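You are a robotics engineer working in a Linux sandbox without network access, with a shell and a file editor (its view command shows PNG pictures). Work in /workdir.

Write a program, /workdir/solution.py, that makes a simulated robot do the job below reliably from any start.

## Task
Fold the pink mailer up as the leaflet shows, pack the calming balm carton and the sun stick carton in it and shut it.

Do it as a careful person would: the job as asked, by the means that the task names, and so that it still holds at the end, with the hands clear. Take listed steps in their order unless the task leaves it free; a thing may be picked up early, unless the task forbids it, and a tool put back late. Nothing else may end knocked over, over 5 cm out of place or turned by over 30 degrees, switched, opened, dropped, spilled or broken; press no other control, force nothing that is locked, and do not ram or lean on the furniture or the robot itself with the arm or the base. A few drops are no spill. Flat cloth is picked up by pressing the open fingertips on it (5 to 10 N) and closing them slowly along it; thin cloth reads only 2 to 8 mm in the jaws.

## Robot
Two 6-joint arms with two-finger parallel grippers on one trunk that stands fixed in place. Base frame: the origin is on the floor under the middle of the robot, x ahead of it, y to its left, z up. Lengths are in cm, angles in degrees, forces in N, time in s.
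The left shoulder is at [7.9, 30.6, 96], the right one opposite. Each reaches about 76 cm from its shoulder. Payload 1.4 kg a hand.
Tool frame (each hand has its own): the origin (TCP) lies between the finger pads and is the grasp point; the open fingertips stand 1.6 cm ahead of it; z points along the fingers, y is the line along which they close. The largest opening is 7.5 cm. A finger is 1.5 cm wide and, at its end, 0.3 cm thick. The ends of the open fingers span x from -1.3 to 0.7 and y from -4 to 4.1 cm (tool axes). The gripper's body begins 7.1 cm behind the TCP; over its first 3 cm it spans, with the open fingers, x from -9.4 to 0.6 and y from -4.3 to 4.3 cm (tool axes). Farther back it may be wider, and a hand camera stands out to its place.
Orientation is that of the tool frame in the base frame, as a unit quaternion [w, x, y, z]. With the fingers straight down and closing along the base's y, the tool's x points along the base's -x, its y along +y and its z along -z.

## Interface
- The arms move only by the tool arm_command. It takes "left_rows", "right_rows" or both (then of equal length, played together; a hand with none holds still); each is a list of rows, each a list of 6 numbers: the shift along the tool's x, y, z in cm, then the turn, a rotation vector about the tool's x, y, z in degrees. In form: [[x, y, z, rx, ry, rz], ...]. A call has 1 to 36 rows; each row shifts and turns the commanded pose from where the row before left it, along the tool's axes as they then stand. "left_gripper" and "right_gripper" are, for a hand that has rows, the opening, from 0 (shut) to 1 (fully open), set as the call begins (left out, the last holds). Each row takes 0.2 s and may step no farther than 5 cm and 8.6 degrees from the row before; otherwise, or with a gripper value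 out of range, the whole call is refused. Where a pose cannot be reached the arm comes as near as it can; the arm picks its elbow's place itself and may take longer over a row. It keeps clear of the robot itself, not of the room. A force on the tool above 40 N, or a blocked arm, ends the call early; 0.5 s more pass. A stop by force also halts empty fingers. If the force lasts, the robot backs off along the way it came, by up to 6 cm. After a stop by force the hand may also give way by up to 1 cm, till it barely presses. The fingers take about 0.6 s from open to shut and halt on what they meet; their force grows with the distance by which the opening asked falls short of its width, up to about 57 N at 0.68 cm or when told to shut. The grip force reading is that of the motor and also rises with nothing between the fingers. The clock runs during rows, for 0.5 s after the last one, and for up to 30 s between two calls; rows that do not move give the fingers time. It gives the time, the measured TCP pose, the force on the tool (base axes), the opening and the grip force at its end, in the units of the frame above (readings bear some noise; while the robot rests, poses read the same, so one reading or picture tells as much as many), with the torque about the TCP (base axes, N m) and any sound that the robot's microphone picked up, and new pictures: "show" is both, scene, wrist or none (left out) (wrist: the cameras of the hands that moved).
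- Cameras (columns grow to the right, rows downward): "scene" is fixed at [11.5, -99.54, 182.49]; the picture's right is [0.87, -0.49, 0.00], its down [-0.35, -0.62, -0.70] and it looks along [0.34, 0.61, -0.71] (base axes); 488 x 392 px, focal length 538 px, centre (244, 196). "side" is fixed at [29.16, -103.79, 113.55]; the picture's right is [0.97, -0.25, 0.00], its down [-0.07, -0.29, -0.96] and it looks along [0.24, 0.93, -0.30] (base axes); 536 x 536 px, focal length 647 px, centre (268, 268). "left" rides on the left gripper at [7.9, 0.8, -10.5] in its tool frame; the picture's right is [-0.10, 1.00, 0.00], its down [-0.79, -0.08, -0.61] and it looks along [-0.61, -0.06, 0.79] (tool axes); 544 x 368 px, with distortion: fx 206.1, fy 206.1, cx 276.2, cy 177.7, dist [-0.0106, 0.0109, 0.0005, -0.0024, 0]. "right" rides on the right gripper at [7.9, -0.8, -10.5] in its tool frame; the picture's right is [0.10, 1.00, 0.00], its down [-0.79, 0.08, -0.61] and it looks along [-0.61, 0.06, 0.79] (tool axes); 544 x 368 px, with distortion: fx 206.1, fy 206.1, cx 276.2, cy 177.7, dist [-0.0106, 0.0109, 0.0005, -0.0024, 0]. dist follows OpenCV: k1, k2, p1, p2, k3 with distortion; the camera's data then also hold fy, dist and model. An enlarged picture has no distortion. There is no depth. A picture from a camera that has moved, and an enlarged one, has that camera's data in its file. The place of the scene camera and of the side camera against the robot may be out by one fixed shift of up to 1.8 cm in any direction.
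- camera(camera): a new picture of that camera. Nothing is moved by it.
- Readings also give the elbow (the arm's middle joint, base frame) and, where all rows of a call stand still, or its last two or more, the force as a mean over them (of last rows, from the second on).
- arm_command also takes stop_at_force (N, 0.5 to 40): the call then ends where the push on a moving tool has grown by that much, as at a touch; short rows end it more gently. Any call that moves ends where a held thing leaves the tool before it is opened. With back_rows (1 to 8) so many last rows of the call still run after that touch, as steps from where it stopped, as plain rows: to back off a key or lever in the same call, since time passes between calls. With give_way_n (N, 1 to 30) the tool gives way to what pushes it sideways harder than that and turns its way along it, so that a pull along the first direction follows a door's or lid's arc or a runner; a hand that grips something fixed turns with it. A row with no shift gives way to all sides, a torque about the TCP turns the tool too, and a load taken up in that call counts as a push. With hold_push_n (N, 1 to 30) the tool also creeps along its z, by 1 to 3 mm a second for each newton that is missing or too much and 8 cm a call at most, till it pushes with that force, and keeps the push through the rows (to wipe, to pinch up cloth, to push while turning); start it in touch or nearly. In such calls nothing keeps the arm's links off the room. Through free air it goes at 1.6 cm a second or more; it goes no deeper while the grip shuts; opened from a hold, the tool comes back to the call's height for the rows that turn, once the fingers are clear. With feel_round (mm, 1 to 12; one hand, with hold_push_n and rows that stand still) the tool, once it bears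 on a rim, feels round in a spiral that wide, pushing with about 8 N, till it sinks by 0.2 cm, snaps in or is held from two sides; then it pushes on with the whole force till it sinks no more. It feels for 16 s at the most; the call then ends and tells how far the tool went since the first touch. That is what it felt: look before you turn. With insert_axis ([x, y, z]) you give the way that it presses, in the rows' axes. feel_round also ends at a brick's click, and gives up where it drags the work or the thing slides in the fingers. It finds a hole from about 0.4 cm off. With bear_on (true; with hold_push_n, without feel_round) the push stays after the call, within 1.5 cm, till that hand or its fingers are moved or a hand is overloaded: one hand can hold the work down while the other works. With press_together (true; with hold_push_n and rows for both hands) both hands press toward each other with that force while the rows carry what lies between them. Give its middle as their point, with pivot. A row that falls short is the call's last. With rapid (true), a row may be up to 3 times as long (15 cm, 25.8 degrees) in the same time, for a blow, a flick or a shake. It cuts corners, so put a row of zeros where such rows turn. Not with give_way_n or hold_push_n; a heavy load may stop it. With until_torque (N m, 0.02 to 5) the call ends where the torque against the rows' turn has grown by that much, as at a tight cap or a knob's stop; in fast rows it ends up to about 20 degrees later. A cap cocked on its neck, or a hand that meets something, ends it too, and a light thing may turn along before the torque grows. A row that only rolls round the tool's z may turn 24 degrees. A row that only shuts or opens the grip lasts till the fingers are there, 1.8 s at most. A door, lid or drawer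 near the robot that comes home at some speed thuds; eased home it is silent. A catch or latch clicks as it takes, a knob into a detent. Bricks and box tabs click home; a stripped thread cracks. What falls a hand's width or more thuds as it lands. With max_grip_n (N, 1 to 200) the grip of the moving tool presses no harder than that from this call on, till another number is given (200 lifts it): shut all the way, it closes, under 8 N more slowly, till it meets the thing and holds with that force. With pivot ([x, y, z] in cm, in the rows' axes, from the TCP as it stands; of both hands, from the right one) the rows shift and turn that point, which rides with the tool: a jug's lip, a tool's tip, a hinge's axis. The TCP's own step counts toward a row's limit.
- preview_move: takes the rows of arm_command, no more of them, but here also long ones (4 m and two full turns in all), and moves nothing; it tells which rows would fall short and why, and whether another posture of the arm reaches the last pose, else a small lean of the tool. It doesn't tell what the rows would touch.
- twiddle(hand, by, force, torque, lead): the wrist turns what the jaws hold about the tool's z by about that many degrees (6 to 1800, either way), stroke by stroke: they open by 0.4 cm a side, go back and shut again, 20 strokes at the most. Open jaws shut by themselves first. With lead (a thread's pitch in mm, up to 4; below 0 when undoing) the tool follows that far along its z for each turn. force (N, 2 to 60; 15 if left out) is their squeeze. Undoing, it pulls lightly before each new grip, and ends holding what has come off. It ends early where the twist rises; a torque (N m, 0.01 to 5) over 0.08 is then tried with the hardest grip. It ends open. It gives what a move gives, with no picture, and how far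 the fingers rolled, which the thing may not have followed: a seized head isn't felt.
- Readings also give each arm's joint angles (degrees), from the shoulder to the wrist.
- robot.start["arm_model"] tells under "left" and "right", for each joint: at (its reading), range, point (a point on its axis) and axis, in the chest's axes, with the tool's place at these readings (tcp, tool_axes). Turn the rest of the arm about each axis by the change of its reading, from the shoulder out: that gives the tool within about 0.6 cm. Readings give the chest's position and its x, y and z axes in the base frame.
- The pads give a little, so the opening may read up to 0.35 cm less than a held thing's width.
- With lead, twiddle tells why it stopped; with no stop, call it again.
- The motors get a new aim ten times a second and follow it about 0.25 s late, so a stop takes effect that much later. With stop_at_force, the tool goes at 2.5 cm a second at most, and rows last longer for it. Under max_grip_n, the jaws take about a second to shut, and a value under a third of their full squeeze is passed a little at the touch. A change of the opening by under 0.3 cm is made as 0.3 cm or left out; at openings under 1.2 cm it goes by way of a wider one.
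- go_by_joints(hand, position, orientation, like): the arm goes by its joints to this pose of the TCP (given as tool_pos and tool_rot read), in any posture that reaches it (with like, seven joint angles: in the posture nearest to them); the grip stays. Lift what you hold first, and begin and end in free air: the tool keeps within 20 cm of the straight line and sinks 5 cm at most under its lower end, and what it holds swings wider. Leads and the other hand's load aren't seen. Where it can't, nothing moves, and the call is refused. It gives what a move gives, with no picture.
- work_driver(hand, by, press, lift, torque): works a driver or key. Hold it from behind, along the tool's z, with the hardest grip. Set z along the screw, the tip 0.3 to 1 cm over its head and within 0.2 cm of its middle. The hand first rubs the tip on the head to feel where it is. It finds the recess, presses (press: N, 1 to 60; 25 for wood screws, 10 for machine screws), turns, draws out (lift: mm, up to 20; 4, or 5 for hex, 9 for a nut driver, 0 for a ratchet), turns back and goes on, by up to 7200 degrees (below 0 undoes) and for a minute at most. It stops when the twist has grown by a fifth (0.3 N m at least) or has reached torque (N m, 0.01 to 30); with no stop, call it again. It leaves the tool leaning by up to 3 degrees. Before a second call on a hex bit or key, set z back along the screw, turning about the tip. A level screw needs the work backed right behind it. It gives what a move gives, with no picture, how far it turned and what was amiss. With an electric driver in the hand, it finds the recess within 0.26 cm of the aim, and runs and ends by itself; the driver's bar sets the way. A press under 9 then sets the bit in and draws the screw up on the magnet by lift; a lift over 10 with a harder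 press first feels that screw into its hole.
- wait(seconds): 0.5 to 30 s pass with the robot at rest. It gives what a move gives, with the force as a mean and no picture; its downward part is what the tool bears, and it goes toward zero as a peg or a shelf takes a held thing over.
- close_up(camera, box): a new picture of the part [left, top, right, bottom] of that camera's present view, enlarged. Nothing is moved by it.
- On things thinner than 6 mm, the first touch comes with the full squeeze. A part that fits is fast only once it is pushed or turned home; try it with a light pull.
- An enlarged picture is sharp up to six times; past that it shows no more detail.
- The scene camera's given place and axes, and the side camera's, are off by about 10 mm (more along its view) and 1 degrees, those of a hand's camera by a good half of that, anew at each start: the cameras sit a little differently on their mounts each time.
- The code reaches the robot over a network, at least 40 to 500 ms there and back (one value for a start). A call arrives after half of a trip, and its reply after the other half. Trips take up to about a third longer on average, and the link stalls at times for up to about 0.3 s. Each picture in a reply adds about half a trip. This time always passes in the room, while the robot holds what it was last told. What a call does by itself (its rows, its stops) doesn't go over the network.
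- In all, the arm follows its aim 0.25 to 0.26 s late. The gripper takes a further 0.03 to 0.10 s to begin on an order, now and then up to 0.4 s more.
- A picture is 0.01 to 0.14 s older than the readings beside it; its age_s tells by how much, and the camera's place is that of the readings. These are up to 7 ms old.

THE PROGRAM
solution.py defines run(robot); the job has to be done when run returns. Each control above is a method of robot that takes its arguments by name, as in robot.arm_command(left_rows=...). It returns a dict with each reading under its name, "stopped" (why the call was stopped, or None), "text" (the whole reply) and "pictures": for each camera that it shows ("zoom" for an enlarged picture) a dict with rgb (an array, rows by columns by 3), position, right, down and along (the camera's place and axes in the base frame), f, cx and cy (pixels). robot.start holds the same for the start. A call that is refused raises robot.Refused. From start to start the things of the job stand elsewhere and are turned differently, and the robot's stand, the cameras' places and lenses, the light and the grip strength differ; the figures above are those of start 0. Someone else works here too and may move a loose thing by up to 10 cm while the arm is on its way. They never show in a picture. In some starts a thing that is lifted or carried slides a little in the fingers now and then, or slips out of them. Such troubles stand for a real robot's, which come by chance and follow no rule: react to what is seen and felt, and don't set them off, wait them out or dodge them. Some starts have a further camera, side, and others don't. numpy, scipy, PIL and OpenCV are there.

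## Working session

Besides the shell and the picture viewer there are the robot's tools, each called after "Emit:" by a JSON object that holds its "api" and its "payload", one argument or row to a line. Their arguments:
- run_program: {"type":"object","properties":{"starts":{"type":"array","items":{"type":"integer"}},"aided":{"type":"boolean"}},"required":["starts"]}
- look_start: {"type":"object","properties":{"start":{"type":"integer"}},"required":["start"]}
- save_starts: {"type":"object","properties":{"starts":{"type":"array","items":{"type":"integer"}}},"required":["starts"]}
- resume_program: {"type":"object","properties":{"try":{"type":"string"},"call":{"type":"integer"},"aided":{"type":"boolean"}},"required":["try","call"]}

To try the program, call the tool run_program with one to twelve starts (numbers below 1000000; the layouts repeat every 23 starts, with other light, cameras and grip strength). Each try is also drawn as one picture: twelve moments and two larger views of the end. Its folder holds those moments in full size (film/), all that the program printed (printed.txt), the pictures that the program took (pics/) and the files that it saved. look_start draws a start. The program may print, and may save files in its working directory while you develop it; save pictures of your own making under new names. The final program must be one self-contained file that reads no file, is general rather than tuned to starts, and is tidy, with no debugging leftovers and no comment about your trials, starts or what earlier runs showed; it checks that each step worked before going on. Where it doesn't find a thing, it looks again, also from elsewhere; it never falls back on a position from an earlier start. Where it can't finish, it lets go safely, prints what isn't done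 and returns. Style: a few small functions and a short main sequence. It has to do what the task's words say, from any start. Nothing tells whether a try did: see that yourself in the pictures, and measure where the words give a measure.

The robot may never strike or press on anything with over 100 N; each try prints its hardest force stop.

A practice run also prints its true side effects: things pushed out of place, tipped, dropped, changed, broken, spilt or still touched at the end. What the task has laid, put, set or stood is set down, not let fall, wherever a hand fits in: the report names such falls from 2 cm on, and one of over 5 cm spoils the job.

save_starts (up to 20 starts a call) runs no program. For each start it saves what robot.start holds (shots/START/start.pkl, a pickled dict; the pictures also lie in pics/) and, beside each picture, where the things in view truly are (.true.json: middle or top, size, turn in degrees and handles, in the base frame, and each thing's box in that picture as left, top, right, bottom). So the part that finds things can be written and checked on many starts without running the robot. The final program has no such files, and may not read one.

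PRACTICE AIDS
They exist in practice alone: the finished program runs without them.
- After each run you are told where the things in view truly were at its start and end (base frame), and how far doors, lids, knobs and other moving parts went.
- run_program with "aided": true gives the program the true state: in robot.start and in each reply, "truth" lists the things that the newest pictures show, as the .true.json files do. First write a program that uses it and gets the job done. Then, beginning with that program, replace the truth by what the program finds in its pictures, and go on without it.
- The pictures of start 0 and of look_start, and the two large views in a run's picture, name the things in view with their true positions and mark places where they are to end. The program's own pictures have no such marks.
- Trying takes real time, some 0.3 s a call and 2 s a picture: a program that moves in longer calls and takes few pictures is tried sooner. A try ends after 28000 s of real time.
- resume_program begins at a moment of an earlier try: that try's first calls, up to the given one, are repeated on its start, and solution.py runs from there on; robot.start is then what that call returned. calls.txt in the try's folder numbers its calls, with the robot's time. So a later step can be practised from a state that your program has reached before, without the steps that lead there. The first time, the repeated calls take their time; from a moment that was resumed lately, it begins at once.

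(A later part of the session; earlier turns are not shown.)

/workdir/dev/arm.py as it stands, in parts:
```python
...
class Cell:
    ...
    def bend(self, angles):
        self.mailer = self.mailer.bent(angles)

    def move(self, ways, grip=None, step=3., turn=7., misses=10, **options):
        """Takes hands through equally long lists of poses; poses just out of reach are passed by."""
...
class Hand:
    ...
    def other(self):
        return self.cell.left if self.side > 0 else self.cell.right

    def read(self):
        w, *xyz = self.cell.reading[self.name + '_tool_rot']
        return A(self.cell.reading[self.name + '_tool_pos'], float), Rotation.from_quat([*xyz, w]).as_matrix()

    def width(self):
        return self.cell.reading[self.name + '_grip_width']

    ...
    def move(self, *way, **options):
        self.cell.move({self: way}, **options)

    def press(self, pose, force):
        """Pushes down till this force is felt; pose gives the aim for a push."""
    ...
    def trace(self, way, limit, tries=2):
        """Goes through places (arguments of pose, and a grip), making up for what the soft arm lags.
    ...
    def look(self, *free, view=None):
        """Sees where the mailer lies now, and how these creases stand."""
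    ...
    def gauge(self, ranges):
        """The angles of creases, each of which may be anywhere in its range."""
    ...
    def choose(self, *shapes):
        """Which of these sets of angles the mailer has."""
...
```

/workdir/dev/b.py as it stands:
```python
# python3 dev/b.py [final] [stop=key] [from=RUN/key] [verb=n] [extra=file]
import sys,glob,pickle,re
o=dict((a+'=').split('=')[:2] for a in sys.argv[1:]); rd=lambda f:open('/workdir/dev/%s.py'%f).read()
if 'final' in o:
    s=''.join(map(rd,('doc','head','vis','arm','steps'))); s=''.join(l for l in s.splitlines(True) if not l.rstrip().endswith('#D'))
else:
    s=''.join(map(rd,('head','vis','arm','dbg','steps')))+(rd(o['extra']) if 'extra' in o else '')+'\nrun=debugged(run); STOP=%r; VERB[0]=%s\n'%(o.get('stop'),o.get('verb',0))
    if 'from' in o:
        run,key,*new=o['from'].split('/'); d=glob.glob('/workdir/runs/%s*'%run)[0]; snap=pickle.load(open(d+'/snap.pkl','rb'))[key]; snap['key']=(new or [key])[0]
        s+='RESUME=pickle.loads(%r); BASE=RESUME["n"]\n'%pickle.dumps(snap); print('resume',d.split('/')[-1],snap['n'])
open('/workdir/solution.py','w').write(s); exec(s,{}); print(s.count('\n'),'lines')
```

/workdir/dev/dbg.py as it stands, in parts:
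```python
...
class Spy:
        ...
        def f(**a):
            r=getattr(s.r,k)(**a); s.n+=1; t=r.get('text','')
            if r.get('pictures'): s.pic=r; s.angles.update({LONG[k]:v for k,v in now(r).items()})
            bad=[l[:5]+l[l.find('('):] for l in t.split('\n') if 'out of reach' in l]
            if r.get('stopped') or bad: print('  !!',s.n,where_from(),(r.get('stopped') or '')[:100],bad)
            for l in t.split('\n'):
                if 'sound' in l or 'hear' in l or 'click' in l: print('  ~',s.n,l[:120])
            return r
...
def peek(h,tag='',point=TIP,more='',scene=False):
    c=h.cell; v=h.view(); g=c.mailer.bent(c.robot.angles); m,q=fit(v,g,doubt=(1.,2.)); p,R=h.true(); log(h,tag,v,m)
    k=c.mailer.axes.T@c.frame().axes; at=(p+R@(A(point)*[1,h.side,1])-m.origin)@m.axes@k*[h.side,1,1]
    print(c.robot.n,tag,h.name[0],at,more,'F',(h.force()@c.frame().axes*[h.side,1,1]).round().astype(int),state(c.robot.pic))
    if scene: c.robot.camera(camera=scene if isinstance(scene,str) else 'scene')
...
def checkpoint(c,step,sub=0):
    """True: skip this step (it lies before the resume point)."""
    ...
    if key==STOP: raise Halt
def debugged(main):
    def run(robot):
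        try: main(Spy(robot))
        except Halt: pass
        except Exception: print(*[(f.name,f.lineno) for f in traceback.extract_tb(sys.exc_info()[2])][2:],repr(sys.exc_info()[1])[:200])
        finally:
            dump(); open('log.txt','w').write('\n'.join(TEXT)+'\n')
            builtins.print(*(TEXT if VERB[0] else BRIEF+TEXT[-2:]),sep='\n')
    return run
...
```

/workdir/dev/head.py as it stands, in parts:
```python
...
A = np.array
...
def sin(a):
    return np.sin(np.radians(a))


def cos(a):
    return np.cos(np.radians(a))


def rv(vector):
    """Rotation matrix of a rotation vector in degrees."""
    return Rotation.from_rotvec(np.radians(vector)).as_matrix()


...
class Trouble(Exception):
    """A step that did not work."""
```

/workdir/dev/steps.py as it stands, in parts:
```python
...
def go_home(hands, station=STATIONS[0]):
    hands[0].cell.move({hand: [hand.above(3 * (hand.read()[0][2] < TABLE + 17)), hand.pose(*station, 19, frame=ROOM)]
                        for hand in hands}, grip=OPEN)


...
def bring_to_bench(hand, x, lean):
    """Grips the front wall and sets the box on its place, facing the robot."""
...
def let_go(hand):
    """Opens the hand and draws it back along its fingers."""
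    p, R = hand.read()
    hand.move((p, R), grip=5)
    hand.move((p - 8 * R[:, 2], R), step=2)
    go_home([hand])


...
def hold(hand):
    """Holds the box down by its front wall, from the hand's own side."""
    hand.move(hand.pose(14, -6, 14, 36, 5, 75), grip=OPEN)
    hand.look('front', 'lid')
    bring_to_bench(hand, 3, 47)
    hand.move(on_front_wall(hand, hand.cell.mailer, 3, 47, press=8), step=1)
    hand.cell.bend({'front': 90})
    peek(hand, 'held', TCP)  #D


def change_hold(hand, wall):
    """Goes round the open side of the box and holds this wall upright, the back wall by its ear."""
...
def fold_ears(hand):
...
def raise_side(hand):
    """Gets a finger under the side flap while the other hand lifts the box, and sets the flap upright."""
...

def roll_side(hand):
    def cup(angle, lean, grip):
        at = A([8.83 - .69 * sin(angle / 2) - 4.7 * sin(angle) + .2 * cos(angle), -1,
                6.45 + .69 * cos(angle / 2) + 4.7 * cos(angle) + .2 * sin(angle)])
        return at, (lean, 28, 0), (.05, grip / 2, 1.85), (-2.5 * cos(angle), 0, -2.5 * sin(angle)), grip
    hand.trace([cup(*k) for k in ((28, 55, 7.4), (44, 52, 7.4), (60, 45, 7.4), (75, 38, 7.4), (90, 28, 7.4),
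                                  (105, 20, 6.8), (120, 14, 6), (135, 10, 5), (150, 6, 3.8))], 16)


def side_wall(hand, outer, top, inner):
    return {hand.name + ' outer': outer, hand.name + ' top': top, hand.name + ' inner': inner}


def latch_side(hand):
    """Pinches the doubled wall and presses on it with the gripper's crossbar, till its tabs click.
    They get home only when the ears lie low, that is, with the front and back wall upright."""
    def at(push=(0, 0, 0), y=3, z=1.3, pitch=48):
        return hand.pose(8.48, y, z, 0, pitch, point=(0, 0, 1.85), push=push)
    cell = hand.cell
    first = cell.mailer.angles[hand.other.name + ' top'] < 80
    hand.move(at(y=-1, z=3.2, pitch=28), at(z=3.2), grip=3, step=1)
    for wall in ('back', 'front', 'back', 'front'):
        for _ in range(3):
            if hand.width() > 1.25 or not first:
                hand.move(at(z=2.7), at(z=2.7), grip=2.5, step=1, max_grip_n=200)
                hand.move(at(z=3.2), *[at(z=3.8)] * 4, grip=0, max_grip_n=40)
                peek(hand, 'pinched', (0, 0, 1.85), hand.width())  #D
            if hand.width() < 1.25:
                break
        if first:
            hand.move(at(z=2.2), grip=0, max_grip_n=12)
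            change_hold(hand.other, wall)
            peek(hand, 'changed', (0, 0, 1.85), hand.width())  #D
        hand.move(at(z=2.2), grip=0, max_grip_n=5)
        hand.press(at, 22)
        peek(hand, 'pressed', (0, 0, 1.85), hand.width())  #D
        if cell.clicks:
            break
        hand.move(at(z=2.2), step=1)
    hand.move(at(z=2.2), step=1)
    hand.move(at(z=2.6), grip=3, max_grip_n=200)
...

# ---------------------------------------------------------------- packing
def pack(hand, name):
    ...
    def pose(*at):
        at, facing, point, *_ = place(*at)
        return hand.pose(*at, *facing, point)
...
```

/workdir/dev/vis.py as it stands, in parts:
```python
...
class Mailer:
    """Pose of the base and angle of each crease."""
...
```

Emit:
{"api": "resume_program", "payload": {
  "try": "071_start4",
  "call": 218,
  "aided": true
}}

```text
start 4: the program ran to its end; ended at 338 s after 30 calls; force stops 0; side effects: care box left back ear is still touched; care box right side is still touched; care box right inner is still touched; care box right roll is still touched; picture: runs/072_start4/film.png
truly, at the start (base frame, cm): pink mailer middle [45.9, 9.2, 74.1], turned -5.0 degrees; calming balm carton middle [32.3, 39.5, 74.9], turned -28.0 degrees; pink mailer inside top [45.9, 9.6, 74.3], turned -5.0 degrees; sun stick carton middle [54.7, -21.1, 74.9], turned -112.0 degrees; pink mailer left back ear middle [35.8, 18.8, 74.1], turned to 0.0 degrees (shut 90.0, open 0.0); pink mailer left lid wing middle [37.6, 27.5, 74.1], turned to 0.0 degrees (shut 90.0, open 0.0); pink mailer left outer wall middle [34.0, 10.3, 74.1], turned to -0.0 degrees (shut 90.0, open 0.0); pink mailer left wall top middle [30.5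, 10.6, 74.1], turned to 0.0 degrees (shut 90.0, open 0.0); pink mailer left inner wall middle [27.1, 11.0, 74.1], turned to 0.0 degrees (shut 90.0, open 0.0); pink mailer back wall middle [46.7, 17.9, 74.1], turned to -0.0 degrees (shut 90.0, open 0.0); pink mailer lid middle [47.6, 26.5, 74.1], turned to -0.0 degrees (shut 90.0, open 0.0); pink mailer left front ear middle [34.1, 1.6, 74.1], turned to -0.0 degrees (shut 90.0, open 0.0); pink mailer tuck flap middle [48.4, 34.8, 74.1], turned to -0.0 degrees (shut 90.0, open 0.0); pink mailer front wall middle [45.1, 0.4, 74.1], turned to 0.0 degrees (shut 90.0, open 0.0); pink mailer right back ear middle [57.7, 16.7, 74.1], turned to 0.0 degrees (shut 90.0, open 0.0); pink mailer right lid wing middle [57.6, 25.6, 74.1], turned to 0.0 degrees (shut 90.0, open 0.0)
truly, at the end (base frame, cm): pink mailer middle [41.7, 1.6, 74.2], turned -82.0 degrees; calming balm carton middle [44.1, 47.1, 74.9], turned -90.0 degrees; pink mailer inside top [42.1, 1.6, 74.4], turned -82.0 degrees; sun stick carton middle [44.5, -46.6, 74.9], turned -96.0 degrees; pink mailer right back ear middle [45.9, -6.5, 77.1], turned to 89.5 degrees (shut 90.0, open 0.0); pink mailer left back ear middle [45.7, 13.2, 77.3], turned to 1.9 degrees (shut 90.0, open 0.0); pink mailer right outer wall middle [42.8, -7.2, 77.3], turned to 89.7 degrees (shut 90.0, open 0.0); pink mailer right inner wall middle [42.8, -6.6, 77.5], turned to 100.0 degrees (shut 90.0, open 0.0); pink mailer right wall top middle [42.8, -6.9, 80.5], turned to 80.3 degrees (shut 90.0, open 0.0); pink mailer right front ear middle [39.7, -7.3, 77.2], turned to 89.5 degrees (shut 90.0, open 0.0); pink mailer left outer wall middle [40.1, 13.5, 74.4], turned to 0.8 degrees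 (shut 90.0, open 0.0); pink mailer left wall top middle [39.6, 16.9, 74.4], turned to 0.0 degrees (shut 90.0, open 0.0); pink mailer left lid wing middle [48.1, 12.5, 85.7], turned to 0.1 degrees (shut 90.0, open 0.0); pink mailer left inner wall middle [39.2, 20.3, 74.5], turned to 0.0 degrees (shut 90.0, open 0.0); pink mailer back wall middle [47.2, 2.3, 77.4], turned to 91.2 degrees (shut 90.0, open 0.0); pink mailer right lid wing middle [50.8, -7.4, 85.5], turned to -1.2 degrees (shut 90.0, open 0.0)
truly, parts that move: pink mailer left back ear turns from 90 (shut) to 0 (open) degrees: 0 at the start, -32.3 to 5 on the way, 1.9 at the end; pink mailer left lid wing turns from 90 (shut) to 0 (open) degrees: 0 at the start, 0 to 0.1 on the way, 0.1 at the end; pink mailer left outer wall turns from 90 (shut) to 0 (open) degrees: -0 at the start, -0 to 0.9 on the way, 0.8 at the end; pink mailer left wall top turns from 90 (shut) to 0 (open) degrees: 0 at the start, 0 to 0 on the way, 0 at the end; pink mailer left inner wall turns from 90 (shut) to 0 (open) degrees: 0 at the start, 0 to 0 on the way, 0 at the end; pink mailer back wall turns from 90 (shut) to 0 (open) degrees: -0 at the start, -0 to 91.2 on the way, 91.2 at the end; pink mailer lid turns from 90 (shut) to 0 (open) degrees: -0 at the start, -26.3 to -0 on the way, -25.9 at the end; pink mailer left front ear turns from 90 (shut) to 0 (open) degrees: -0 at the start, -0 to -0 on the way, 0 at the end
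== latch_side.1 218 t306
222 pinched r [8.2 2.9 1.7] (0.85, 39.9) F [ 1  1 -1] # rO=90 rW=59 rI=121
224 c12 r [8.3 2.9 1.8] (0.84, 39.2) F [ 2 -4  8] 
230 changed r [8.2 3.3 3.4] (0.84, 39.3) F [ 0 -1  4] # M41.6,1.5 y-83 t3 B=83 lBE=5
233  t=327 F=91 B=83 rFE=90 lBE=5 rBE=90 rO=90 rW=60 rI=120 
   press 6 19
238 pressed r [8.3 3.6 2.6] (0.85, 40.2) F [ 5 -6 19] # M41.6,1.5 y-83 t1 B=90 lBE=2 rW=62 rI=118
241  t=332 B=90 rFE=90 lBE=2 rBE=90 rO=90 rW=62 rI=118 
243 rock-7 r [8.6 3.6 2.8] (1.24, 8.8) F [ 2 -3 16] # rW=79 rI=101
  ~ 244 heard: click, click
245 rock7 r [8.1 4.  2.4] (0.94, 20.0) F [ 0 -2 20] # M41.7,1.6 y-82 t0 
248  t=337 B=91 rFE=90 lBE=2 rBE=90 rO=90 rW=80 rI=100
```

```bash
cd /workdir
sed -n 350,366p dev/steps.py
python3 - <<'E'
s=open('/workdir/dev/steps.py').read()
a=s.index('def roll_side(hand):'); b=s.index('# ---------------------------------------------------------------- packing')
new='''def roll_side(hand):
    """Rolls the inner wall over the ears with one finger, while the other keeps the outer wall upright."""
    def cup(angle, lean, grip):
        at = A([8.83 - .69 * sin(angle / 2) - 4.5 * sin(angle) + .2 * cos(angle), -1,
                6.45 + .69 * cos(angle / 2) + 4.5 * cos(angle) + .2 * sin(angle)])
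        return at, (lean, 28, 0), (.05, grip / 2, 1.85), (-2.5 * cos(angle), 0, -2.5 * sin(angle)), grip
    hand.trace([cup(*k) for k in ((28, 55, 7.4), (44, 52, 7.4), (60, 45, 7), (75, 38, 6.6), (90, 28, 6.2),
                                  (105, 20, 5.8), (120, 14, 5.3), (135, 10, 4.6), (150, 6, 3.7))], 16)


def astride(hand, z, push=(0, 0, 0), rock=0, y=3, pitch=48):
    """The fingers on both sides of the doubled wall, so slanted that the gripper's crossbar can bear on it."""
    mailer = hand.cell.mailer
    wall = Mailer(mailer.origin + mailer.axes @ [8.48 * hand.side, 0, 4], mailer.axes @ rv([0, rock * hand.side, 0]))
    return hand.pose(0, y, z - 4, 0, pitch, point=(0, 0, 1.85), push=push, frame=wall)


def pinch_side(hand):
    """Shuts the fingers on the doubled wall, rising so that its tabs do not jam on the floor."""
    for squeeze in (15, 40, 40, 40, 40):
        hand.move(*[astride(hand, 2.7)] * 2, grip=2.5, step=1, max_grip_n=200)
        hand.move(astride(hand, 3.2), *[astride(hand, 3.8)] * 4, grip=0, max_grip_n=squeeze)
        peek(hand, 'pinched', (0, 0, 1.85), hand.width())  #D
        if hand.width() < 1.25:
            return
    raise Trouble('the side wall does not close up')


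def latch_side(hand):
    """Presses on the doubled wall and rocks it till its tabs click.
    They get home only when the ears lie low, that is, with the front and back wall upright."""
    cell = hand.cell
    first = cell.mailer.angles[hand.other.name + ' top'] < 80
    hand.move(astride(hand, 3.2, y=-1, pitch=28), astride(hand, 3.2), grip=3, step=1)
    for wall in ('back', 'front', 'back', 'front'):
        if hand.width() > 1.25 or not first:
            pinch_side(hand)
        if first and not cell.clicks:
            hand.move(astride(hand, 2.4), step=1)
            change_hold(hand.other, wall)
            peek(hand, 'changed', (0, 0, 1.85), hand.width())  #D
        push = hand.press(lambda push: astride(hand, 1.3, push), 22)
        for rock in (-7, 7, -8, 8):
            if not cell.clicks:
                hand.move(astride(hand, 1.3, (0, 0, -push), rock), turn=3)
        peek(hand, 'rocked', (0, 0, 1.85), hand.width())  #D
        hand.move(astride(hand, 2.2), step=1, turn=3)
        if cell.clicks:
            break
    hand.move(astride(hand, 2.6), grip=3, max_grip_n=200)
    hand.move(astride(hand, 5, y=0, pitch=40), astride(hand, 10, y=-4, pitch=30), hand.pose(19, -5, 12, 30, 12))


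def side_wall(hand, outer, top, inner):
    return {hand.name + ' outer': outer, hand.name + ' top': top, hand.name + ' inner': inner}


def close_side(hand):
    cell = hand.cell
    locked, sprung = side_wall(hand, 90, 85, 95), side_wall(hand, 52, 40, 68)
    hold(hand.other)
    fold_ears(hand)
    raise_side(hand)
    cell.bend(sprung)
    cell.clicks = 0
    roll_side(hand)
    latch_side(hand)
    let_go(hand.other)
    if not cell.clicks or hand.choose(locked, sprung) is sprung:
        raise Trouble('the side wall is not locked')
    cell.bend({name: 90 for name in ('front', 'back', hand.name + ' front ear', hand.name + ' back ear')})
    go_home([hand])


'''
s=s[:a]+new+s[b:]
s=s.replace("""    hand.look('front', 'lid')
    bring_to_bench(hand, 3, 47)""","""    hand.gauge({'front': (57, 96), 'lid': (-45, 15)})
    bring_to_bench(hand, 3, 47)""")
open('/workdir/dev/steps.py','w').write(s)
d=open('/workdir/dev/dbg.py').read()
d=d.replace("def debugged(main):\n","""def substep(f):
    def g(h,*a):
        if sys._getframe(1).f_code.co_name=='close_side' and checkpoint(h.cell,f,1): return
        return f(h,*a)
    return g
def debugged(main):
    for n in ('hold','fold_ears','raise_side','roll_side','latch_side'): globals()[n]=substep(globals()[n])
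""")
open('/workdir/dev/dbg.py','w').write(d)
E
python3 dev/b.py
```

```text
    hand.move(at(start + 15, 7.5, 0, 4), at(start, 6.3 if end > 0 else 4.8, 0), step=2)
    hand.move(*[at(angle) for angle in np.arange(start + 25, 91, 15)], step=1.5)
    peek(hand, 'e90')  #D
    hand.move(*[at(angle) for angle in range(105, 166, 12)], step=1.5)
    peek(hand, 'e160')  #D
    hand.move(*[at(angle, push=0) for angle in range(150, 59, -15)], at(60, 7, 0, 7), step=2)
    hand.cell.bend({f'{hand.name} {wall} ear': 85})


def fold_ears(hand):
    for _ in range(6):
        angles = see_side(hand)
        wall = next((wall for wall in ('back', 'front') if angles[f'{hand.name} {wall} ear'] < 65), None)
        if not wall:
            return
        fold_ear(hand, wall)
    raise Trouble('the ears do not stay in')
1359 lines
```

```bash
cd /workdir && grep -c astride solution.py && tail -3 solution.py | cut -c1-200
```

```text
10
    print('Not done: ' + ', '.join(what for what, *_ in job) if job else 'The mailer is packed and shut.')

run=debugged(run); STOP=None; VERB[0]=0
```

Emit:
{"api": "run_program", "payload": {
  "starts": [23,42,30,35,40],
  "aided": true
}}

```text
start 23: the program ran to its end; ended at 1287 s after 725 calls; force stops 0; side effects: none; picture: runs/073_start23/film.png
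truly, at the start (base frame, cm): pink mailer middle [47.3, -17.9, 74.1], turned -102.0 degrees; calming balm carton middle [66.7, 6.1, 74.9], turned -125.0 degrees; pink mailer inside top [47.7, -18.0, 74.3], turned -102.0 degrees; sun stick carton middle [57.3, -43.7, 74.9], turned -177.0 degrees; pink mailer right inner wall middle [43.3, -36.4, 74.1], turned to 0.0 degrees (shut 90.0, open 0.0); pink mailer right front ear middle [36.5, -26.8, 74.1], turned to -0.0 degrees (shut 90.0, open 0.0); pink mailer right wall top middle [44.1, -33.1, 74.1], turned to 0.0 degrees (shut 90.0, open 0.0); pink mailer right outer wall middle [44.8, -29.7, 74.1], turned to -0.0 degrees (shut 90.0, open 0.0)
truly, at the end (base frame, cm): pink mailer middle [42.5, -3.1, 74.1], turned -106.0 degrees; calming balm carton middle [44.0, -0.8, 75.2], turned -106.0 degrees; pink mailer inside top [42.9, -3.2, 74.3], turned -106.0 degrees; sun stick carton middle [42.0, -6.5, 75.2], turned -106.0 degrees; pink mailer left lid wing middle [45.4, 6.3, 82.3], turned to -23.4 degrees (shut 90.0, open 0.0); pink mailer left wall top middle [44.8, 5.1, 80.4], turned to 91.9 degrees (shut 90.0, open 0.0); pink mailer left back ear middle [47.7, 4.3, 77.1], turned to 89.5 degrees (shut 90.0, open 0.0); pink mailer left outer wall middle [44.9, 5.4, 77.3], turned to 89.6 degrees (shut 90.0, open 0.0); pink mailer left inner wall middle [44.7, 4.8, 77.3], turned to 87.4 degrees (shut 90.0, open 0.0); pink mailer left front ear middle [41.7, 6.0, 77.2], turned to 89.5 degrees (shut 90.0, open 0.0); pink mailer lid middle [42.6, -3.1, 81.4], turned to 78.8 degrees (shut 90.0, open 0.0); pink mailer back wall middle [47.9, -4.6, 77.3], turned to 91.1 degrees (shut 90.0, open 0.0); pink mailer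 tuck flap middle [37.4, -1.6, 79.6], turned to 98.9 degrees (shut 90.0, open 0.0); pink mailer front wall middle [37.0, -1.5, 77.3], turned to 89.3 degrees (shut 90.0, open 0.0); pink mailer right wall top middle [40.2, -11.3, 80.5], turned to 79.3 degrees (shut 90.0, open 0.0); pink mailer right lid wing middle [40.2, -10.1, 79.1], turned to 97.2 degrees (shut 90.0, open 0.0)
truly, parts that move: pink mailer right inner wall turns from 90 (shut) to 0 (open) degrees: 0 at the start, 0 to 121.8 on the way, 99.9 at the end; pink mailer right front ear turns from 90 (shut) to 0 (open) degrees: -0 at the start, -1 to 169.2 on the way, 89.5 at the end; pink mailer right wall top turns from 90 (shut) to 0 (open) degrees: 0 at the start, 0 to 80.8 on the way, 79.3 at the end; pink mailer right outer wall turns from 90 (shut) to 0 (open) degrees: -0 at the start, -0 to 90.5 on the way, 89.7 at the end; pink mailer front wall turns from 90 (shut) to 0 (open) degrees: 0 at the start, 0 to 134.2 on the way, 89.3 at the end; pink mailer left front ear turns from 90 (shut) to 0 (open) degrees: -0 at the start, -1 to 164.8 on the way, 89.5 at the end; pink mailer left outer wall turns from 90 (shut) to 0 (open) degrees: -0 at the start, -0 to 90.4 on the way, 89.6 at the end; pink mailer left wall top turns from 90 (shut) to 0 (open) degrees: 0 at the start, 0 to 98.1 on the way, 91.9 at the end
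close_side@289:the wall is not in the hand
close_side@337:the wall is not in the hand
shut_lid@697:a pose is out of reach
shut_lid@722:a pose is out of reach
  FAILED [('shut_lid', 1288), ('move', 476), ('move', 380)]
725  t=1285 F=89 B=91 L=79 T=99 lG=-23 rG=97 lFE=90 lBE=90 lO=90 lW=92 lI=87 rW=79

start 42: the program ran to its end; ended at 718 s after 455 calls; force stops 0; side effects: none; picture: runs/073_start42/film.png
truly, at the start (base frame, cm): pink mailer middle [52.7, -2.4, 74.1], turned 67.0 degrees; calming balm carton middle [37.0, 26.8, 74.9], turned 88.0 degrees; pink mailer inside top [52.3, -2.3, 74.3], turned 67.0 degrees; sun stick carton middle [38.6, -30.3, 74.9], turned 70.0 degrees; pink mailer left inner wall middle [45.4, -19.9, 74.1], turned to 0.0 degrees (shut 90.0, open 0.0); pink mailer right lid wing middle [40.4, 13.5, 74.1], turned to 0.0 degrees (shut 90.0, open 0.0)
truly, at the end (base frame, cm): pink mailer middle [41.2, -0.8, 74.1], turned -90.0 degrees; calming balm carton middle [44.0, 47.3, 74.9], turned 91.0 degrees; pink mailer inside top [41.6, -0.8, 74.3], turned -90.0 degrees; sun stick carton middle [44.2, -46.5, 74.9], turned 89.0 degrees; pink mailer left wall top middle [41.2, 11.9, 79.4], turned to 58.0 degrees (shut 90.0, open 0.0); pink mailer left inner wall middle [41.2, 9.2, 81.5], turned to 36.4 degrees (shut 90.0, open 0.0); pink mailer right lid wing middle [47.4, -10.8, 85.9], turned to -1.2 degrees (shut 90.0, open 0.0); pink mailer right wall top middle [41.1, -9.3, 80.5], turned to 79.1 degrees (shut 90.0, open 0.0); pink mailer left lid wing middle [47.4, 9.2, 85.9], turned to 1.4 degrees (shut 90.0, open 0.0); pink mailer right front ear middle [38.0, -9.3, 77.1], turned to 89.5 degrees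 (shut 90.0, open 0.0); pink mailer left outer wall middle [41.2, 10.0, 76.6], turned to 51.7 degrees (shut 90.0, open 0.0); pink mailer left front ear middle [38.1, 7.8, 77.1], turned to 89.0 degrees (shut 90.0, open 0.0); pink mailer right outer wall middle [41.1, -9.6, 77.3], turned to 89.7 degrees (shut 90.0, open 0.0); pink mailer right inner wall middle [41.1, -8.9, 77.5], turned to 100.1 degrees (shut 90.0, open 0.0); pink mailer right back ear middle [44.2, -9.3, 77.1], turned to 89.5 degrees (shut 90.0, open 0.0); pink mailer left back ear middle [44.3, 7.8, 77.1], turned to 87.2 degrees (shut 90.0, open 0.0)
truly, parts that move: pink mailer left inner wall turns from 90 (shut) to 0 (open) degrees: 0 at the start, 0 to 65.7 on the way, 36.4 at the end; pink mailer right lid wing turns from 90 (shut) to 0 (open) degrees: 0 at the start, -6 to 0.1 on the way, -1.2 at the end; pink mailer tuck flap turns from 90 (shut) to 0 (open) degrees: -0 at the start, -0 to 68.4 on the way, 23.3 at the end; pink mailer left back ear turns from 90 (shut) to 0 (open) degrees: 0 at the start, -66.2 to 157.8 on the way, 87.2 at the end; pink mailer left lid wing turns from 90 (shut) to 0 (open) degrees: 0 at the start, 0 to 1.5 on the way, 1.4 at the end; pink mailer lid turns from 90 (shut) to 0 (open) degrees: -0 at the start, -54.8 to 10.4 on the way, -7.6 at the end; pink mailer left wall top turns from 90 (shut) to 0 (open) degrees: 0 at the start, 0 to 99.2 on the way, 58 at the end; pink mailer left outer wall turns from 90 (shut) to 0 (open) degrees: -0 at the start, -0 to 90.4 on the way, 51.7 at the end
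close_side@341:the side wall does not close up
close_side@388:a pose is out of reach
close_side@446:the side wall does not close up
449  t=704 F=91 B=91 lFE=90 rFE=90 lBE=90 lO=89 lW=97 lI=64 rO=90 rW=79 rI=100 
Not done: folding the left side, packing the calming balm, packing the sun stick, folding the tuck flap, folding the wings, shutting the lid

start 30: the program ran to its end; ended at 495 s after 326 calls; force stops 0; side effects: none; picture: runs/073_start30/film.png
truly, at the start (base frame, cm): pink mailer middle [51.2, -10.1, 74.1], turned 158.0 degrees; calming balm carton middle [60.9, 24.0, 74.9], turned 162.0 degrees; pink mailer inside top [51.0, -10.5, 74.3], turned 158.0 degrees; sun stick carton middle [44.1, -44.7, 74.9], turned -150.0 degrees; pink mailer right lid wing middle [35.4, -22.6, 74.1], turned to 0.0 degrees (shut 90.0, open 0.0); pink mailer right back ear middle [37.8, -14.0, 74.1], turned to 0.0 degrees (shut 90.0, open 0.0); pink mailer right inner wall middle [33.6, -3.0, 74.1], turned to 0.0 degrees (shut 90.0, open 0.0); pink mailer right wall top middle [36.8, -4.3, 74.1], turned to 0.0 degrees (shut 90.0, open 0.0); pink mailer right outer wall middle [40.1, -5.6, 74.1], turned to -0.0 degrees (shut 90.0, open 0.0); pink mailer lid middle [44.7, -26.3, 74.1], turned to -0.0 degrees (shut 90.0, open 0.0); pink mailer back wall middle [47.9, -18.3, 74.1], turned to -0.0 degrees (shut 90.0, open 0.0); pink mailer tuck flap middle [41.6, -33.9, 74.1], turned to -0.0 degrees (shut 90.0, open 0.0); pink mailer right front ear middle [44.2, 2.1, 74.1], turned to -0.0 degrees (shut 90.0, open 0.0); pink mailer left lid wing middle [54.0, -30.0, 74.1], turned to 0.0 degrees (shut 90.0, open 0.0); pink mailer left back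 ear middle [58.1, -22.2, 74.1], turned to 0.0 degrees (shut 90.0, open 0.0); pink mailer front wall middle [54.5, -2.0, 74.1], turned to 0.0 degrees (shut 90.0, open 0.0)
truly, at the end (base frame, cm): pink mailer middle [41.3, 0.1, 74.1], turned -88.0 degrees; calming balm carton middle [44.0, 46.8, 74.9], turned -89.0 degrees; pink mailer inside top [41.7, 0.1, 74.3], turned -88.0 degrees; sun stick carton middle [44.2, -47.3, 74.9], turned -90.0 degrees; pink mailer right wall top middle [41.8, -12.6, 79.5], turned to 39.1 degrees (shut 90.0, open 0.0); pink mailer right inner wall middle [41.7, -9.7, 80.7], turned to 71.3 degrees (shut 90.0, open 0.0); pink mailer left inner wall middle [40.5, 19.0, 74.2], turned to 0.0 degrees (shut 90.0, open 0.0); pink mailer left front ear middle [34.3, 10.8, 77.0], turned to 0.0 degrees (shut 90.0, open 0.0); pink mailer right front ear middle [37.5, -8.8, 77.8], turned to 85.8 degrees (shut 90.0, open 0.0); pink mailer left wall top middle [40.6, 15.5, 74.2], turned to -0.0 degrees (shut 90.0, open 0.0); pink mailer right outer wall middle [41.7, -10.7, 76.6], turned to 51.8 degrees (shut 90.0, open 0.0); pink mailer left lid wing middle [49.3, 10.4, 85.5], turned to 0.1 degrees (shut 90.0, open 0.0); pink mailer right lid wing middle [50.1, -9.6, 85.5], turned to 0.1 degrees (shut 90.0, open 0.0); pink mailer left outer wall middle [40.8, 12.1, 74.2], turned to 0.2 degrees (shut 90.0, open 0.0); pink mailer right back ear middle [45.1, -8.6, 77.4], turned to 82.6 degrees (shut 90.0, open 0.0); pink mailer left back ear middle [48.5, 10.7, 77.0], turned to -44.9 degrees (shut 90.0, open 0.0)
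truly, parts that move: pink mailer right lid wing turns from 90 (shut) to 0 (open) degrees: 0 at the start, 0 to 0.1 on the way, 0.1 at the end; pink mailer right back ear turns from 90 (shut) to 0 (open) degrees: 0 at the start, -78.2 to 159.5 on the way, 82.6 at the end; pink mailer right inner wall turns from 90 (shut) to 0 (open) degrees: 0 at the start, 0 to 119.1 on the way, 71.3 at the end; pink mailer right wall top turns from 90 (shut) to 0 (open) degrees: 0 at the start, 0 to 69.5 on the way, 39.1 at the end; pink mailer right outer wall turns from 90 (shut) to 0 (open) degrees: -0 at the start, -0 to 90.5 on the way, 51.8 at the end; pink mailer lid turns from 90 (shut) to 0 (open) degrees: -0 at the start, -60.1 to 2.4 on the way, -18.2 at the end; pink mailer back wall turns from 90 (shut) to 0 (open) degrees: -0 at the start, -0.1 to 161 on the way, 84.7 at the end; pink mailer tuck flap turns from 90 (shut) to 0 (open) degrees: -0 at the start, -0 to 48.5 on the way, 16 at the end
close_side@221:the wall is not in the hand
close_side@272:the wall is not in the hand
close_side@317:the wall is not in the hand
320  t=483 B=85 rFE=90 lBE=-45 rBE=90 rO=90 rW=61 rI=118 # M41.5,0.1 y-87 t0 
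Not done: folding the right side, folding the left side, packing the calming balm, packing the sun stick, folding the tuck flap, folding the wings, shutting the lid

start 35: the program ran to its end; ended at 936 s after 597 calls; force stops 1, the hardest at 40 N; side effects: none; picture: runs/073_start35/film.png
truly, at the start (base frame, cm): pink mailer middle [35.8, 9.5, 74.1], turned -95.0 degrees; calming balm carton middle [51.1, 34.7, 74.9], turned -69.0 degrees; pink mailer inside top [36.2, 9.5, 74.3], turned -95.0 degrees; sun stick carton middle [46.0, -22.2, 74.9], turned 49.0 degrees; pink mailer left front ear middle [28.1, 21.3, 74.1], turned to -0.0 degrees (shut 90.0, open 0.0); pink mailer left wall top middle [37.2, 25.0, 74.1], turned to 0.0 degrees (shut 90.0, open 0.0); pink mailer left outer wall middle [36.9, 21.5, 74.1], turned to -0.0 degrees (shut 90.0, open 0.0); pink mailer left inner wall middle [37.5, 28.4, 74.1], turned to 0.0 degrees (shut 90.0, open 0.0); pink mailer front wall middle [27.1, 10.3, 74.1], turned to 0.0 degrees (shut 90.0, open 0.0); pink mailer left back ear middle [45.4, 19.7, 74.1], turned to 0.0 degrees (shut 90.0, open 0.0); pink mailer back wall middle [44.6, 8.7, 74.1], turned to -0.0 degrees (shut 90.0, open 0.0); pink mailer left lid wing middle [54.1, 18.0, 74.1], turned to 0.0 degrees (shut 90.0, open 0.0); pink mailer right front ear middle [26.2, -0.7, 74.1], turned to -0.0 degrees (shut 90.0, open 0.0); pink mailer right outer wall middle [34.7, -2.4, 74.1], turned to -0.0 degrees (shut 90.0, open 0.0); pink mailer lid middle [53.2, 8.0, 74.1], turned to -0.0 degrees (shut 90.0, open 0.0); pink mailer right back ear middle [43.4, -2.2, 74.1], turned to 0.0 degrees (shut 90.0, open 0.0)
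truly, at the end (base frame, cm): pink mailer middle [41.4, -0.1, 74.1], turned -93.0 degrees; calming balm carton middle [42.5, 2.8, 75.2], turned -93.0 degrees; pink mailer inside top [41.8, -0.1, 74.3], turned -93.0 degrees; sun stick carton middle [41.9, -3.6, 75.2], turned 89.0 degrees; pink mailer right wall top middle [41.0, -8.6, 80.5], turned to 80.4 degrees (shut 90.0, open 0.0); pink mailer left wall top middle [41.9, 8.4, 80.5], turned to 81.2 degrees (shut 90.0, open 0.0); pink mailer right front ear middle [37.8, -8.4, 77.2], turned to 89.5 degrees (shut 90.0, open 0.0); pink mailer left front ear middle [38.7, 8.6, 77.2], turned to 89.5 degrees (shut 90.0, open 0.0); pink mailer right outer wall middle [41.0, -8.9, 77.3], turned to 89.6 degrees (shut 90.0, open 0.0); pink mailer right inner wall middle [41.0, -8.2, 77.5], turned to 98.9 degrees (shut 90.0, open 0.0); pink mailer left outer wall middle [41.9, 8.8, 77.3], turned to 89.6 degrees (shut 90.0, open 0.0); pink mailer right lid wing middle [41.1, -7.5, 77.9], turned to 95.3 degrees (shut 90.0, open 0.0); pink mailer left inner wall middle [41.8, 8.1, 77.5], turned to 98.1 degrees (shut 90.0, open 0.0); pink mailer left lid wing middle [41.9, 7.4, 77.9], turned to 95.2 degrees (shut 90.0, open 0.0); pink mailer right back ear middle [44.1, -8.7, 77.1], turned to 89.5 degrees (shut 90.0, open 0.0); pink mailer left back ear middle [44.9, 8.3, 77.1], turned to 89.5 degrees (shut 90.0, open 0.0)
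truly, parts that move: pink mailer left front ear turns from 90 (shut) to 0 (open) degrees: -0 at the start, -1.6 to 165.6 on the way, 89.5 at the end; pink mailer left wall top turns from 90 (shut) to 0 (open) degrees: 0 at the start, -1 to 99.2 on the way, 81.2 at the end; pink mailer left outer wall turns from 90 (shut) to 0 (open) degrees: -0 at the start, -0 to 90.4 on the way, 89.6 at the end; pink mailer left inner wall turns from 90 (shut) to 0 (open) degrees: 0 at the start, -0.5 to 111 on the way, 98.1 at the end; pink mailer front wall turns from 90 (shut) to 0 (open) degrees: 0 at the start, 0 to 135.2 on the way, 89.3 at the end; pink mailer left back ear turns from 90 (shut) to 0 (open) degrees: 0 at the start, -78 to 172 on the way, 89.5 at the end; pink mailer back wall turns from 90 (shut) to 0 (open) degrees: -0 at the start, -0 to 161 on the way, 91.1 at the end; pink mailer left lid wing turns from 90 (shut) to 0 (open) degrees: 0 at the start, -7.1 to 172 on the way, 95.2 at the end
crease_front@85:the front wall does not come up
close_side@343:stopped in row 4 (left hand): the force on th
597  t=935 lG=95 rG=95 lFE=90 rFE=90 lBE=90 rBE=90 lO=90 lW=81 lI=98 rO=90 rW=80 rI=99 
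The mailer is packed and shut.

start 40: the program ran to its end; ended at 1357 s after 724 calls; force stops 0; side effects: none; picture: runs/073_start40/film.png
truly, at the start (base frame, cm): pink mailer middle [49.0, -9.5, 74.1], turned 19.0 degrees; calming balm carton middle [30.7, 24.9, 74.9], turned -146.0 degrees; pink mailer inside top [48.9, -9.1, 74.3], turned 19.0 degrees; sun stick carton middle [43.5, -36.8, 74.9], turned 50.0 degrees; pink mailer left lid wing middle [33.8, 3.7, 74.1], turned to 0.0 degrees (shut 90.0, open 0.0); pink mailer left back ear middle [35.8, -4.9, 74.1], turned to 0.0 degrees (shut 90.0, open 0.0); pink mailer tuck flap middle [40.5, 14.8, 74.1], turned to -0.0 degrees (shut 90.0, open 0.0); pink mailer lid middle [43.2, 7.0, 74.1], turned to -0.0 degrees (shut 90.0, open 0.0); pink mailer back wall middle [46.1, -1.1, 74.1], turned to -0.0 degrees (shut 90.0, open 0.0); pink mailer left wall top middle [34.4, -14.6, 74.1], turned to 0.0 degrees (shut 90.0, open 0.0); pink mailer left outer wall middle [37.7, -13.4, 74.1], turned to -0.0 degrees (shut 90.0, open 0.0); pink mailer left inner wall middle [31.2, -15.7, 74.1], turned to 0.0 degrees (shut 90.0, open 0.0); pink mailer right lid wing middle [52.7, 10.4, 74.1], turned to 0.0 degrees (shut 90.0, open 0.0); pink mailer right back ear middle [56.5, 2.4, 74.1], turned to 0.0 degrees (shut 90.0, open 0.0); pink mailer left front ear middle [41.5, -21.3, 74.1], turned to -0.0 degrees (shut 90.0, open 0.0); pink mailer front wall middle [51.9, -17.7, 74.1], turned to 0.0 degrees (shut 90.0, open 0.0)
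truly, at the end (base frame, cm): pink mailer middle [40.4, -0.7, 74.1], turned -95.0 degrees; calming balm carton middle [41.6, 1.7, 75.2], turned -95.0 degrees; pink mailer inside top [40.8, -0.7, 74.3], turned -95.0 degrees; sun stick carton middle [39.9, -4.3, 75.2], turned 85.0 degrees; pink mailer right wall top middle [39.7, -9.2, 80.5], turned to 78.8 degrees (shut 90.0, open 0.0); pink mailer left wall top middle [41.2, 7.8, 80.5], turned to 80.1 degrees (shut 90.0, open 0.0); pink mailer right front ear middle [36.6, -8.9, 77.2], turned to 89.5 degrees (shut 90.0, open 0.0); pink mailer right outer wall middle [39.7, -9.5, 77.3], turned to 89.7 degrees (shut 90.0, open 0.0); pink mailer left front ear middle [38.0, 8.1, 77.2], turned to 89.5 degrees (shut 90.0, open 0.0); pink mailer right inner wall middle [39.8, -8.8, 77.5], turned to 100.4 degrees (shut 90.0, open 0.0); pink mailer right lid wing middle [39.9, -8.1, 77.9], turned to 96.6 degrees (shut 90.0, open 0.0); pink mailer left outer wall middle [41.2, 8.1, 77.3], turned to 89.6 degrees (shut 90.0, open 0.0); pink mailer right back ear middle [42.8, -9.4, 77.1], turned to 89.5 degrees (shut 90.0, open 0.0); pink mailer left inner wall middle [41.1, 7.4, 77.5], turned to 99.2 degrees (shut 90.0, open 0.0); pink mailer left lid wing middle [41.2, 6.7, 77.9], turned to 96.6 degrees (shut 90.0, open 0.0); pink mailer left back ear middle [44.2, 7.5, 77.1], turned to 89.5 degrees (shut 90.0, open 0.0)
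truly, parts that move: pink mailer left lid wing turns from 90 (shut) to 0 (open) degrees: 0 at the start, 0 to 172 on the way, 96.6 at the end; pink mailer left back ear turns from 90 (shut) to 0 (open) degrees: 0 at the start, -78.5 to 172 on the way, 89.5 at the end; pink mailer tuck flap turns from 90 (shut) to 0 (open) degrees: -0 at the start, -0 to 115.2 on the way, 88.2 at the end; pink mailer lid turns from 90 (shut) to 0 (open) degrees: -0 at the start, -63.7 to 91.4 on the way, 91.4 at the end; pink mailer back wall turns from 90 (shut) to 0 (open) degrees: -0 at the start, -0 to 161.1 on the way, 91 at the end; pink mailer left wall top turns from 90 (shut) to 0 (open) degrees: 0 at the start, -0.2 to 99.2 on the way, 80.1 at the end; pink mailer left outer wall turns from 90 (shut) to 0 (open) degrees: -0 at the start, -0 to 90.4 on the way, 89.6 at the end; pink mailer left inner wall turns from 90 (shut) to 0 (open) degrees: 0 at the start, -0.1 to 111.3 on the way, 99.2 at the end
crease_front@75:the front wall does not come up
close_side@255:the wall is not in the hand
close_side@363:the side wall is not locked
724  t=1355 lG=97 rG=97 lFE=90 rFE=90 lBE=90 rBE=90 lO=90 lW=80 lI=99 rO=90 rW=79 rI=100 
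The mailer is packed and shut.
```

```bash
cd /workdir
sed -n '/== close_side.1/,/== pack.1/p' runs/073_start23/log.txt | grep -v -e ' e90 ' -e ' e160 ' -e lifted -e ' under ' | cut -c1-170; echo ------30; sed -n '/== crease_back/,/FAILED/p' runs/073_start30/log.txt | cut -c1-170
```

```text
== close_side.1 222 t382
== hold.1 222 t382
224 hold l q0.81 d1.2,3 F~91 # B=87
   gauge F 91(76) L -37(-36)
230 held l [ 2.7 -5.9  2.8]  F [ 0 -2  9] # M40.4,-0.1 y-93 t0 F=89 B=85
== fold_ears.1 230 t398
   gauge B 86(85) L -36(-36) rBE -40(-41) rFE -2(-1)
240 see_side r q0.92 d0.2,0  # rBE=91
   gauge B 83(81) L -38(-36) rBE 91(91) rFE -2(-1)
248 see_side r q0.85 d0.1,0 rFE~-3 # rFE=90
   gauge B 83(81) L -38(-36) rBE 91(91) rFE -3(90)
256 see_side r q0.89 d0.0,0  # rFE=94
   gauge B 83(81) L -38(-36) rBE 91(91) rFE 97(94)
== raise_side.1 256 t446
269 raise_side r q0.68 d2.2,1  # rO=73 rW=4
   gauge rO 75(73)
== roll_side.1 269 t465
== latch_side.1 280 t479
284 pinched r [8.6 2.3 3.1] 0.9 F [-1  3  0] # rFE=90 rO=90 rW=67 rI=113
close_side: the wall is not in the hand
  FAILED [('close_side', 1117), ('g', 647), ('latch_side', 1090), ('change_hold', 986), ('grip_wall', 931)]
292  t=501 B=82 rFE=90 lBE=-42 rBE=90 rO=90 rW=63 rI=116 # M41.1,1.3 y-91 t0 rW
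302 find_mailer l q0.84 d2.0,0 rFE~97 # M41.2,1.1 y-92 t0 rFE=86 rBE=89 rO=52 rW=40 rI=70
== hold.1+ 302 t516
304 hold l q0.77 d2.0,3 rFE~97 F~93 # F=76
   gauge F 93(76) L -37(-36)
310 held l [ 2.6 -5.7  2.6]  F [ 3 -2 14] # M40.9,0.1 y-91 t0 F=90 B=83 lBE=-36
== fold_ears.1+ 310 t534
   gauge B 83(83) L -35(-36) rBE 75(89) rFE 81(87)
== raise_side.1+ 312 t537
== roll_side.1+ 313 t542
  !! 325 roll_side stopped in row 1 (right hand): the held thing left the tool; the commanded pose is now the measured  []
== latch_side.1+ 328 t560
332 pinched r [8.6 2.7 2.8] 0.86 F [-2  1 -2] # M41.0,-0.3 y-92 t1 B=87 rFE=90 rO=90 rW=59 rI=120
close_side: the wall is not in the hand
  FAILED [('close_side', 1117), ('g', 647), ('latch_side', 1090), ('change_hold', 986), ('grip_wall', 931)]
340  t=580 F=89 B=87 L=-23 lG=-4 rFE=90 lBE=-36 rBE=90 rO=90 rW=60 rI=119 # M41.3,0.0 y-91 t0 L=
  !! 341 withdraw stopped in row 3 (left hand): the force on the tool changed by as much as was asked; the commanded p []
== hold.1++ 356 t606
358 hold l q0.82 d1.4,1 F~92 rBE~75 L~-6 # M41.5,-0.7 y-91 t0 F=76 lG=1 rFE=86 rO=52 rW=36 rI=72
   gauge F 92(76) L -6(-23)
364 held l [ 2.8 -5.7  3.6]  F [2 1 9] # M41.6,-0.2 y-93 t0 F=88 L=-14
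== fold_ears.1++ 364 t624
   gauge B 85(86) L -14(-14) rBE 67(89) rFE 78(86)
== raise_side.1++ 366 t626
== roll_side.1++ 367 t631
== latch_side.1++ 381 t649
385 pinched r [8.3 3.4 3.3] 0.9 F [-1  0 -1] # B=90 rFE=90 rO=90 rW=58 rI=121
392 changed r [7.7 3.4 3.1] 0.86 F [ 0 -1  3] # M42.5,0.0 y-94 t2 B=91 lBE=1 rW=61 rI=119
400 rocked r [8.1 3.9 2.1] 1.01 F [-2  1 21] # M42.4,0.2 y-92 t0 rW=63 rI=117
408 changed r [8.2 3.7 2.3] 0.94 F [ 1  1 -2] # M41.9,-0.4 y-96 t0 F=91
416 rocked r [8.1 3.9 2.2] 0.97 F [-1 -2 19] # M42.1,-0.3 y-95 t0 rW=70 rI=110
424 changed r [7.7 3.8 2.3] 0.9 F [ 1  1 -1] # M42.3,-0.5 y-95 t2 
  ~ 429 heard: click, click
430 rocked r [8.6 3.6 2.2] 1.26 F [ 5 -5 20] # M42.2,-0.3 y-93 t0 rW=81 rI=100
   choose [73.5 65.2]
437 choose r q0.70 d0.2,1 rFE~78 lBE~-36 rBE~67 # M41.6,-0.6 y-96 t0 F=88
== close_side.2 438 t766
== hold.2 438 t766
   gauge F 92(88) L -14(-15)
446 held r [ 3.2 -5.7  4.6]  F [ 3 -2 10] # M40.5,-1.0 y-90 t0 lBE=-10
== fold_ears.2 446 t781
   gauge B 91(91) L -16(-15) lBE -11(-10) lFE -2(-1)
456 see_side l q0.88 d0.3,0 lBE~101 # lBE=92
   gauge B 92(91) L -17(-15) lBE 101(92) lFE -2(-1)
464 see_side l q0.90 d0.0,0  # lFE=87
   gauge B 92(91) L -17(-15) lBE 97(92) lFE 90(87)
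== raise_side.2 464 t814
477 raise_side l q0.50 d1.6,2  # M40.3,-2.4 y-93 t0 lFE=89 lO=77 lW=3 lI=2
   gauge lO 83(77)
== roll_side.2 477 t832
== latch_side.2 489 t848
493 pinched l [7.3 2.6 3.7] 1.94 F [ 0  1 -1] # M40.3,-1.9 y-92 t0 lBE=90 lO=90 lW=93 lI=69
496 pinched l [7.8 2.9 3.9] 1.66 F [1 1 0] # lW=85 lI=79
499 pinched l [7.9 3.  4. ] 1.44 F [ 0  1 -2] # M40.3,-1.7 y-92 t1 lW=77 lI=92
502 pinched l [8.3 3.2 4. ] 0.86 F [-1  0 -2] # lW=69 lI=111
  ~ 507 heard: click, click
508 rocked l [7.8 4.2 3. ] 1.15 F [ 5 -8 19] # M40.9,-1.9 y-94 t0 lW=88 lI=93
   choose [76.9 45.4]
515 choose l q0.78 d1.6,0  # M40.8,-1.7 y-93 t0 lW=86
== pack.1 516 t892
------30
== crease_back.1 116 t164
141 over r [ 0.6 -2.7  2. ] 10 F [11 -3 20] # M41.1,5.4 y177 t0 B=161 L=-60 lG=-7 lBE=-78 rBE=-78
144 crease_back l q0.95 d0.4,1 lBE~-60 # B=93 L=-32 T=16 lG=-1 rBE=-45
   gauge B 91(93) L -32(-32) T 19(16) lBE -60(-78) rBE -47(-45)
147  t=215 F=72 B=93 L=-32 T=16 rBE=-45 
== face_robot.1 147 t215
150 face_robot r q0.93 d1.3,2 lBE~-60 # lBE=-45
158 face_robot r q0.90 d0.8,1 lBE~-60 # M41.0,-0.3 y-91 t0 
== close_side.1 158 t240
== hold.1 158 t240
160 hold l q0.82 d0.7,2 lBE~-60 # B=89
   gauge F 72(73) L -33(-32)
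166 held l [ 3.2 -5.6  4.6]  F [ 0 -2 13] # M41.2,-0.1 y-88 t0 F=90 B=87
== fold_ears.1 166 t254
   gauge B 87(87) L -33(-32) rBE -46(-44) rFE -3(0)
171 e90 r [9.4 1.7 2.8]  F [1 0 0] # rBE=84
173 e160 r [5.6 4.2 2.5]  F [ 1 -2  0] # B=82 rBE=160
176 see_side r q0.90 d0.2,0 lBE~-60 # rBE=82
   gauge B 82(82) L -33(-32) rBE 81(82) rFE 0(0)
179 e90 r [ 9.2 -2.4  2.3]  F [ 1 -2  0] # rFE=83
181 e160 r [ 5.6 -4.1  1.7]  F [3 2 0] # rFE=169
184 see_side r q0.88 d0.0,0 rFE~-3 lBE~-60 # rFE=90
   gauge B 82(82) L -33(-32) rBE 81(82) rFE -3(90)
187 e90 r [ 8.9 -2.4  2.7]  F [1 0 0] 
189 e160 r [ 5.6 -4.1  1.6]  F [2 4 0] # rFE=169
192 see_side r q0.90 d0.2,0 lBE~-60 # rFE=94
   gauge B 82(82) L -33(-32) rBE 80(82) rFE 93(94)
== raise_side.1 192 t297
195 lifted r [24.9 -4.   0. ]  F [0 0 0] # M40.9,0.3 y-88 t13 F=78 lBE=-41
198 under r [21.5 -4.   0.7]  F [2 1 0] # M40.8,1.2 y-87 t0 F=92 rO=5 rW=4 rI=4
203 raise_side r q0.73 d1.2,1 lBE~-60 # M40.9,1.2 y-86 t0 rBE=87 rO=76
   gauge rO 83(76)
== roll_side.1 203 t311
== latch_side.1 212 t320
216 pinched r [8.7 1.7 3.3] 0.87 F [0 1 0] # rFE=90 rBE=90 rO=90 rW=69 rI=111
close_side: the wall is not in the hand
  FAILED [('close_side', 1117), ('g', 647), ('latch_side', 1090), ('change_hold', 986), ('grip_wall', 931)]
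```

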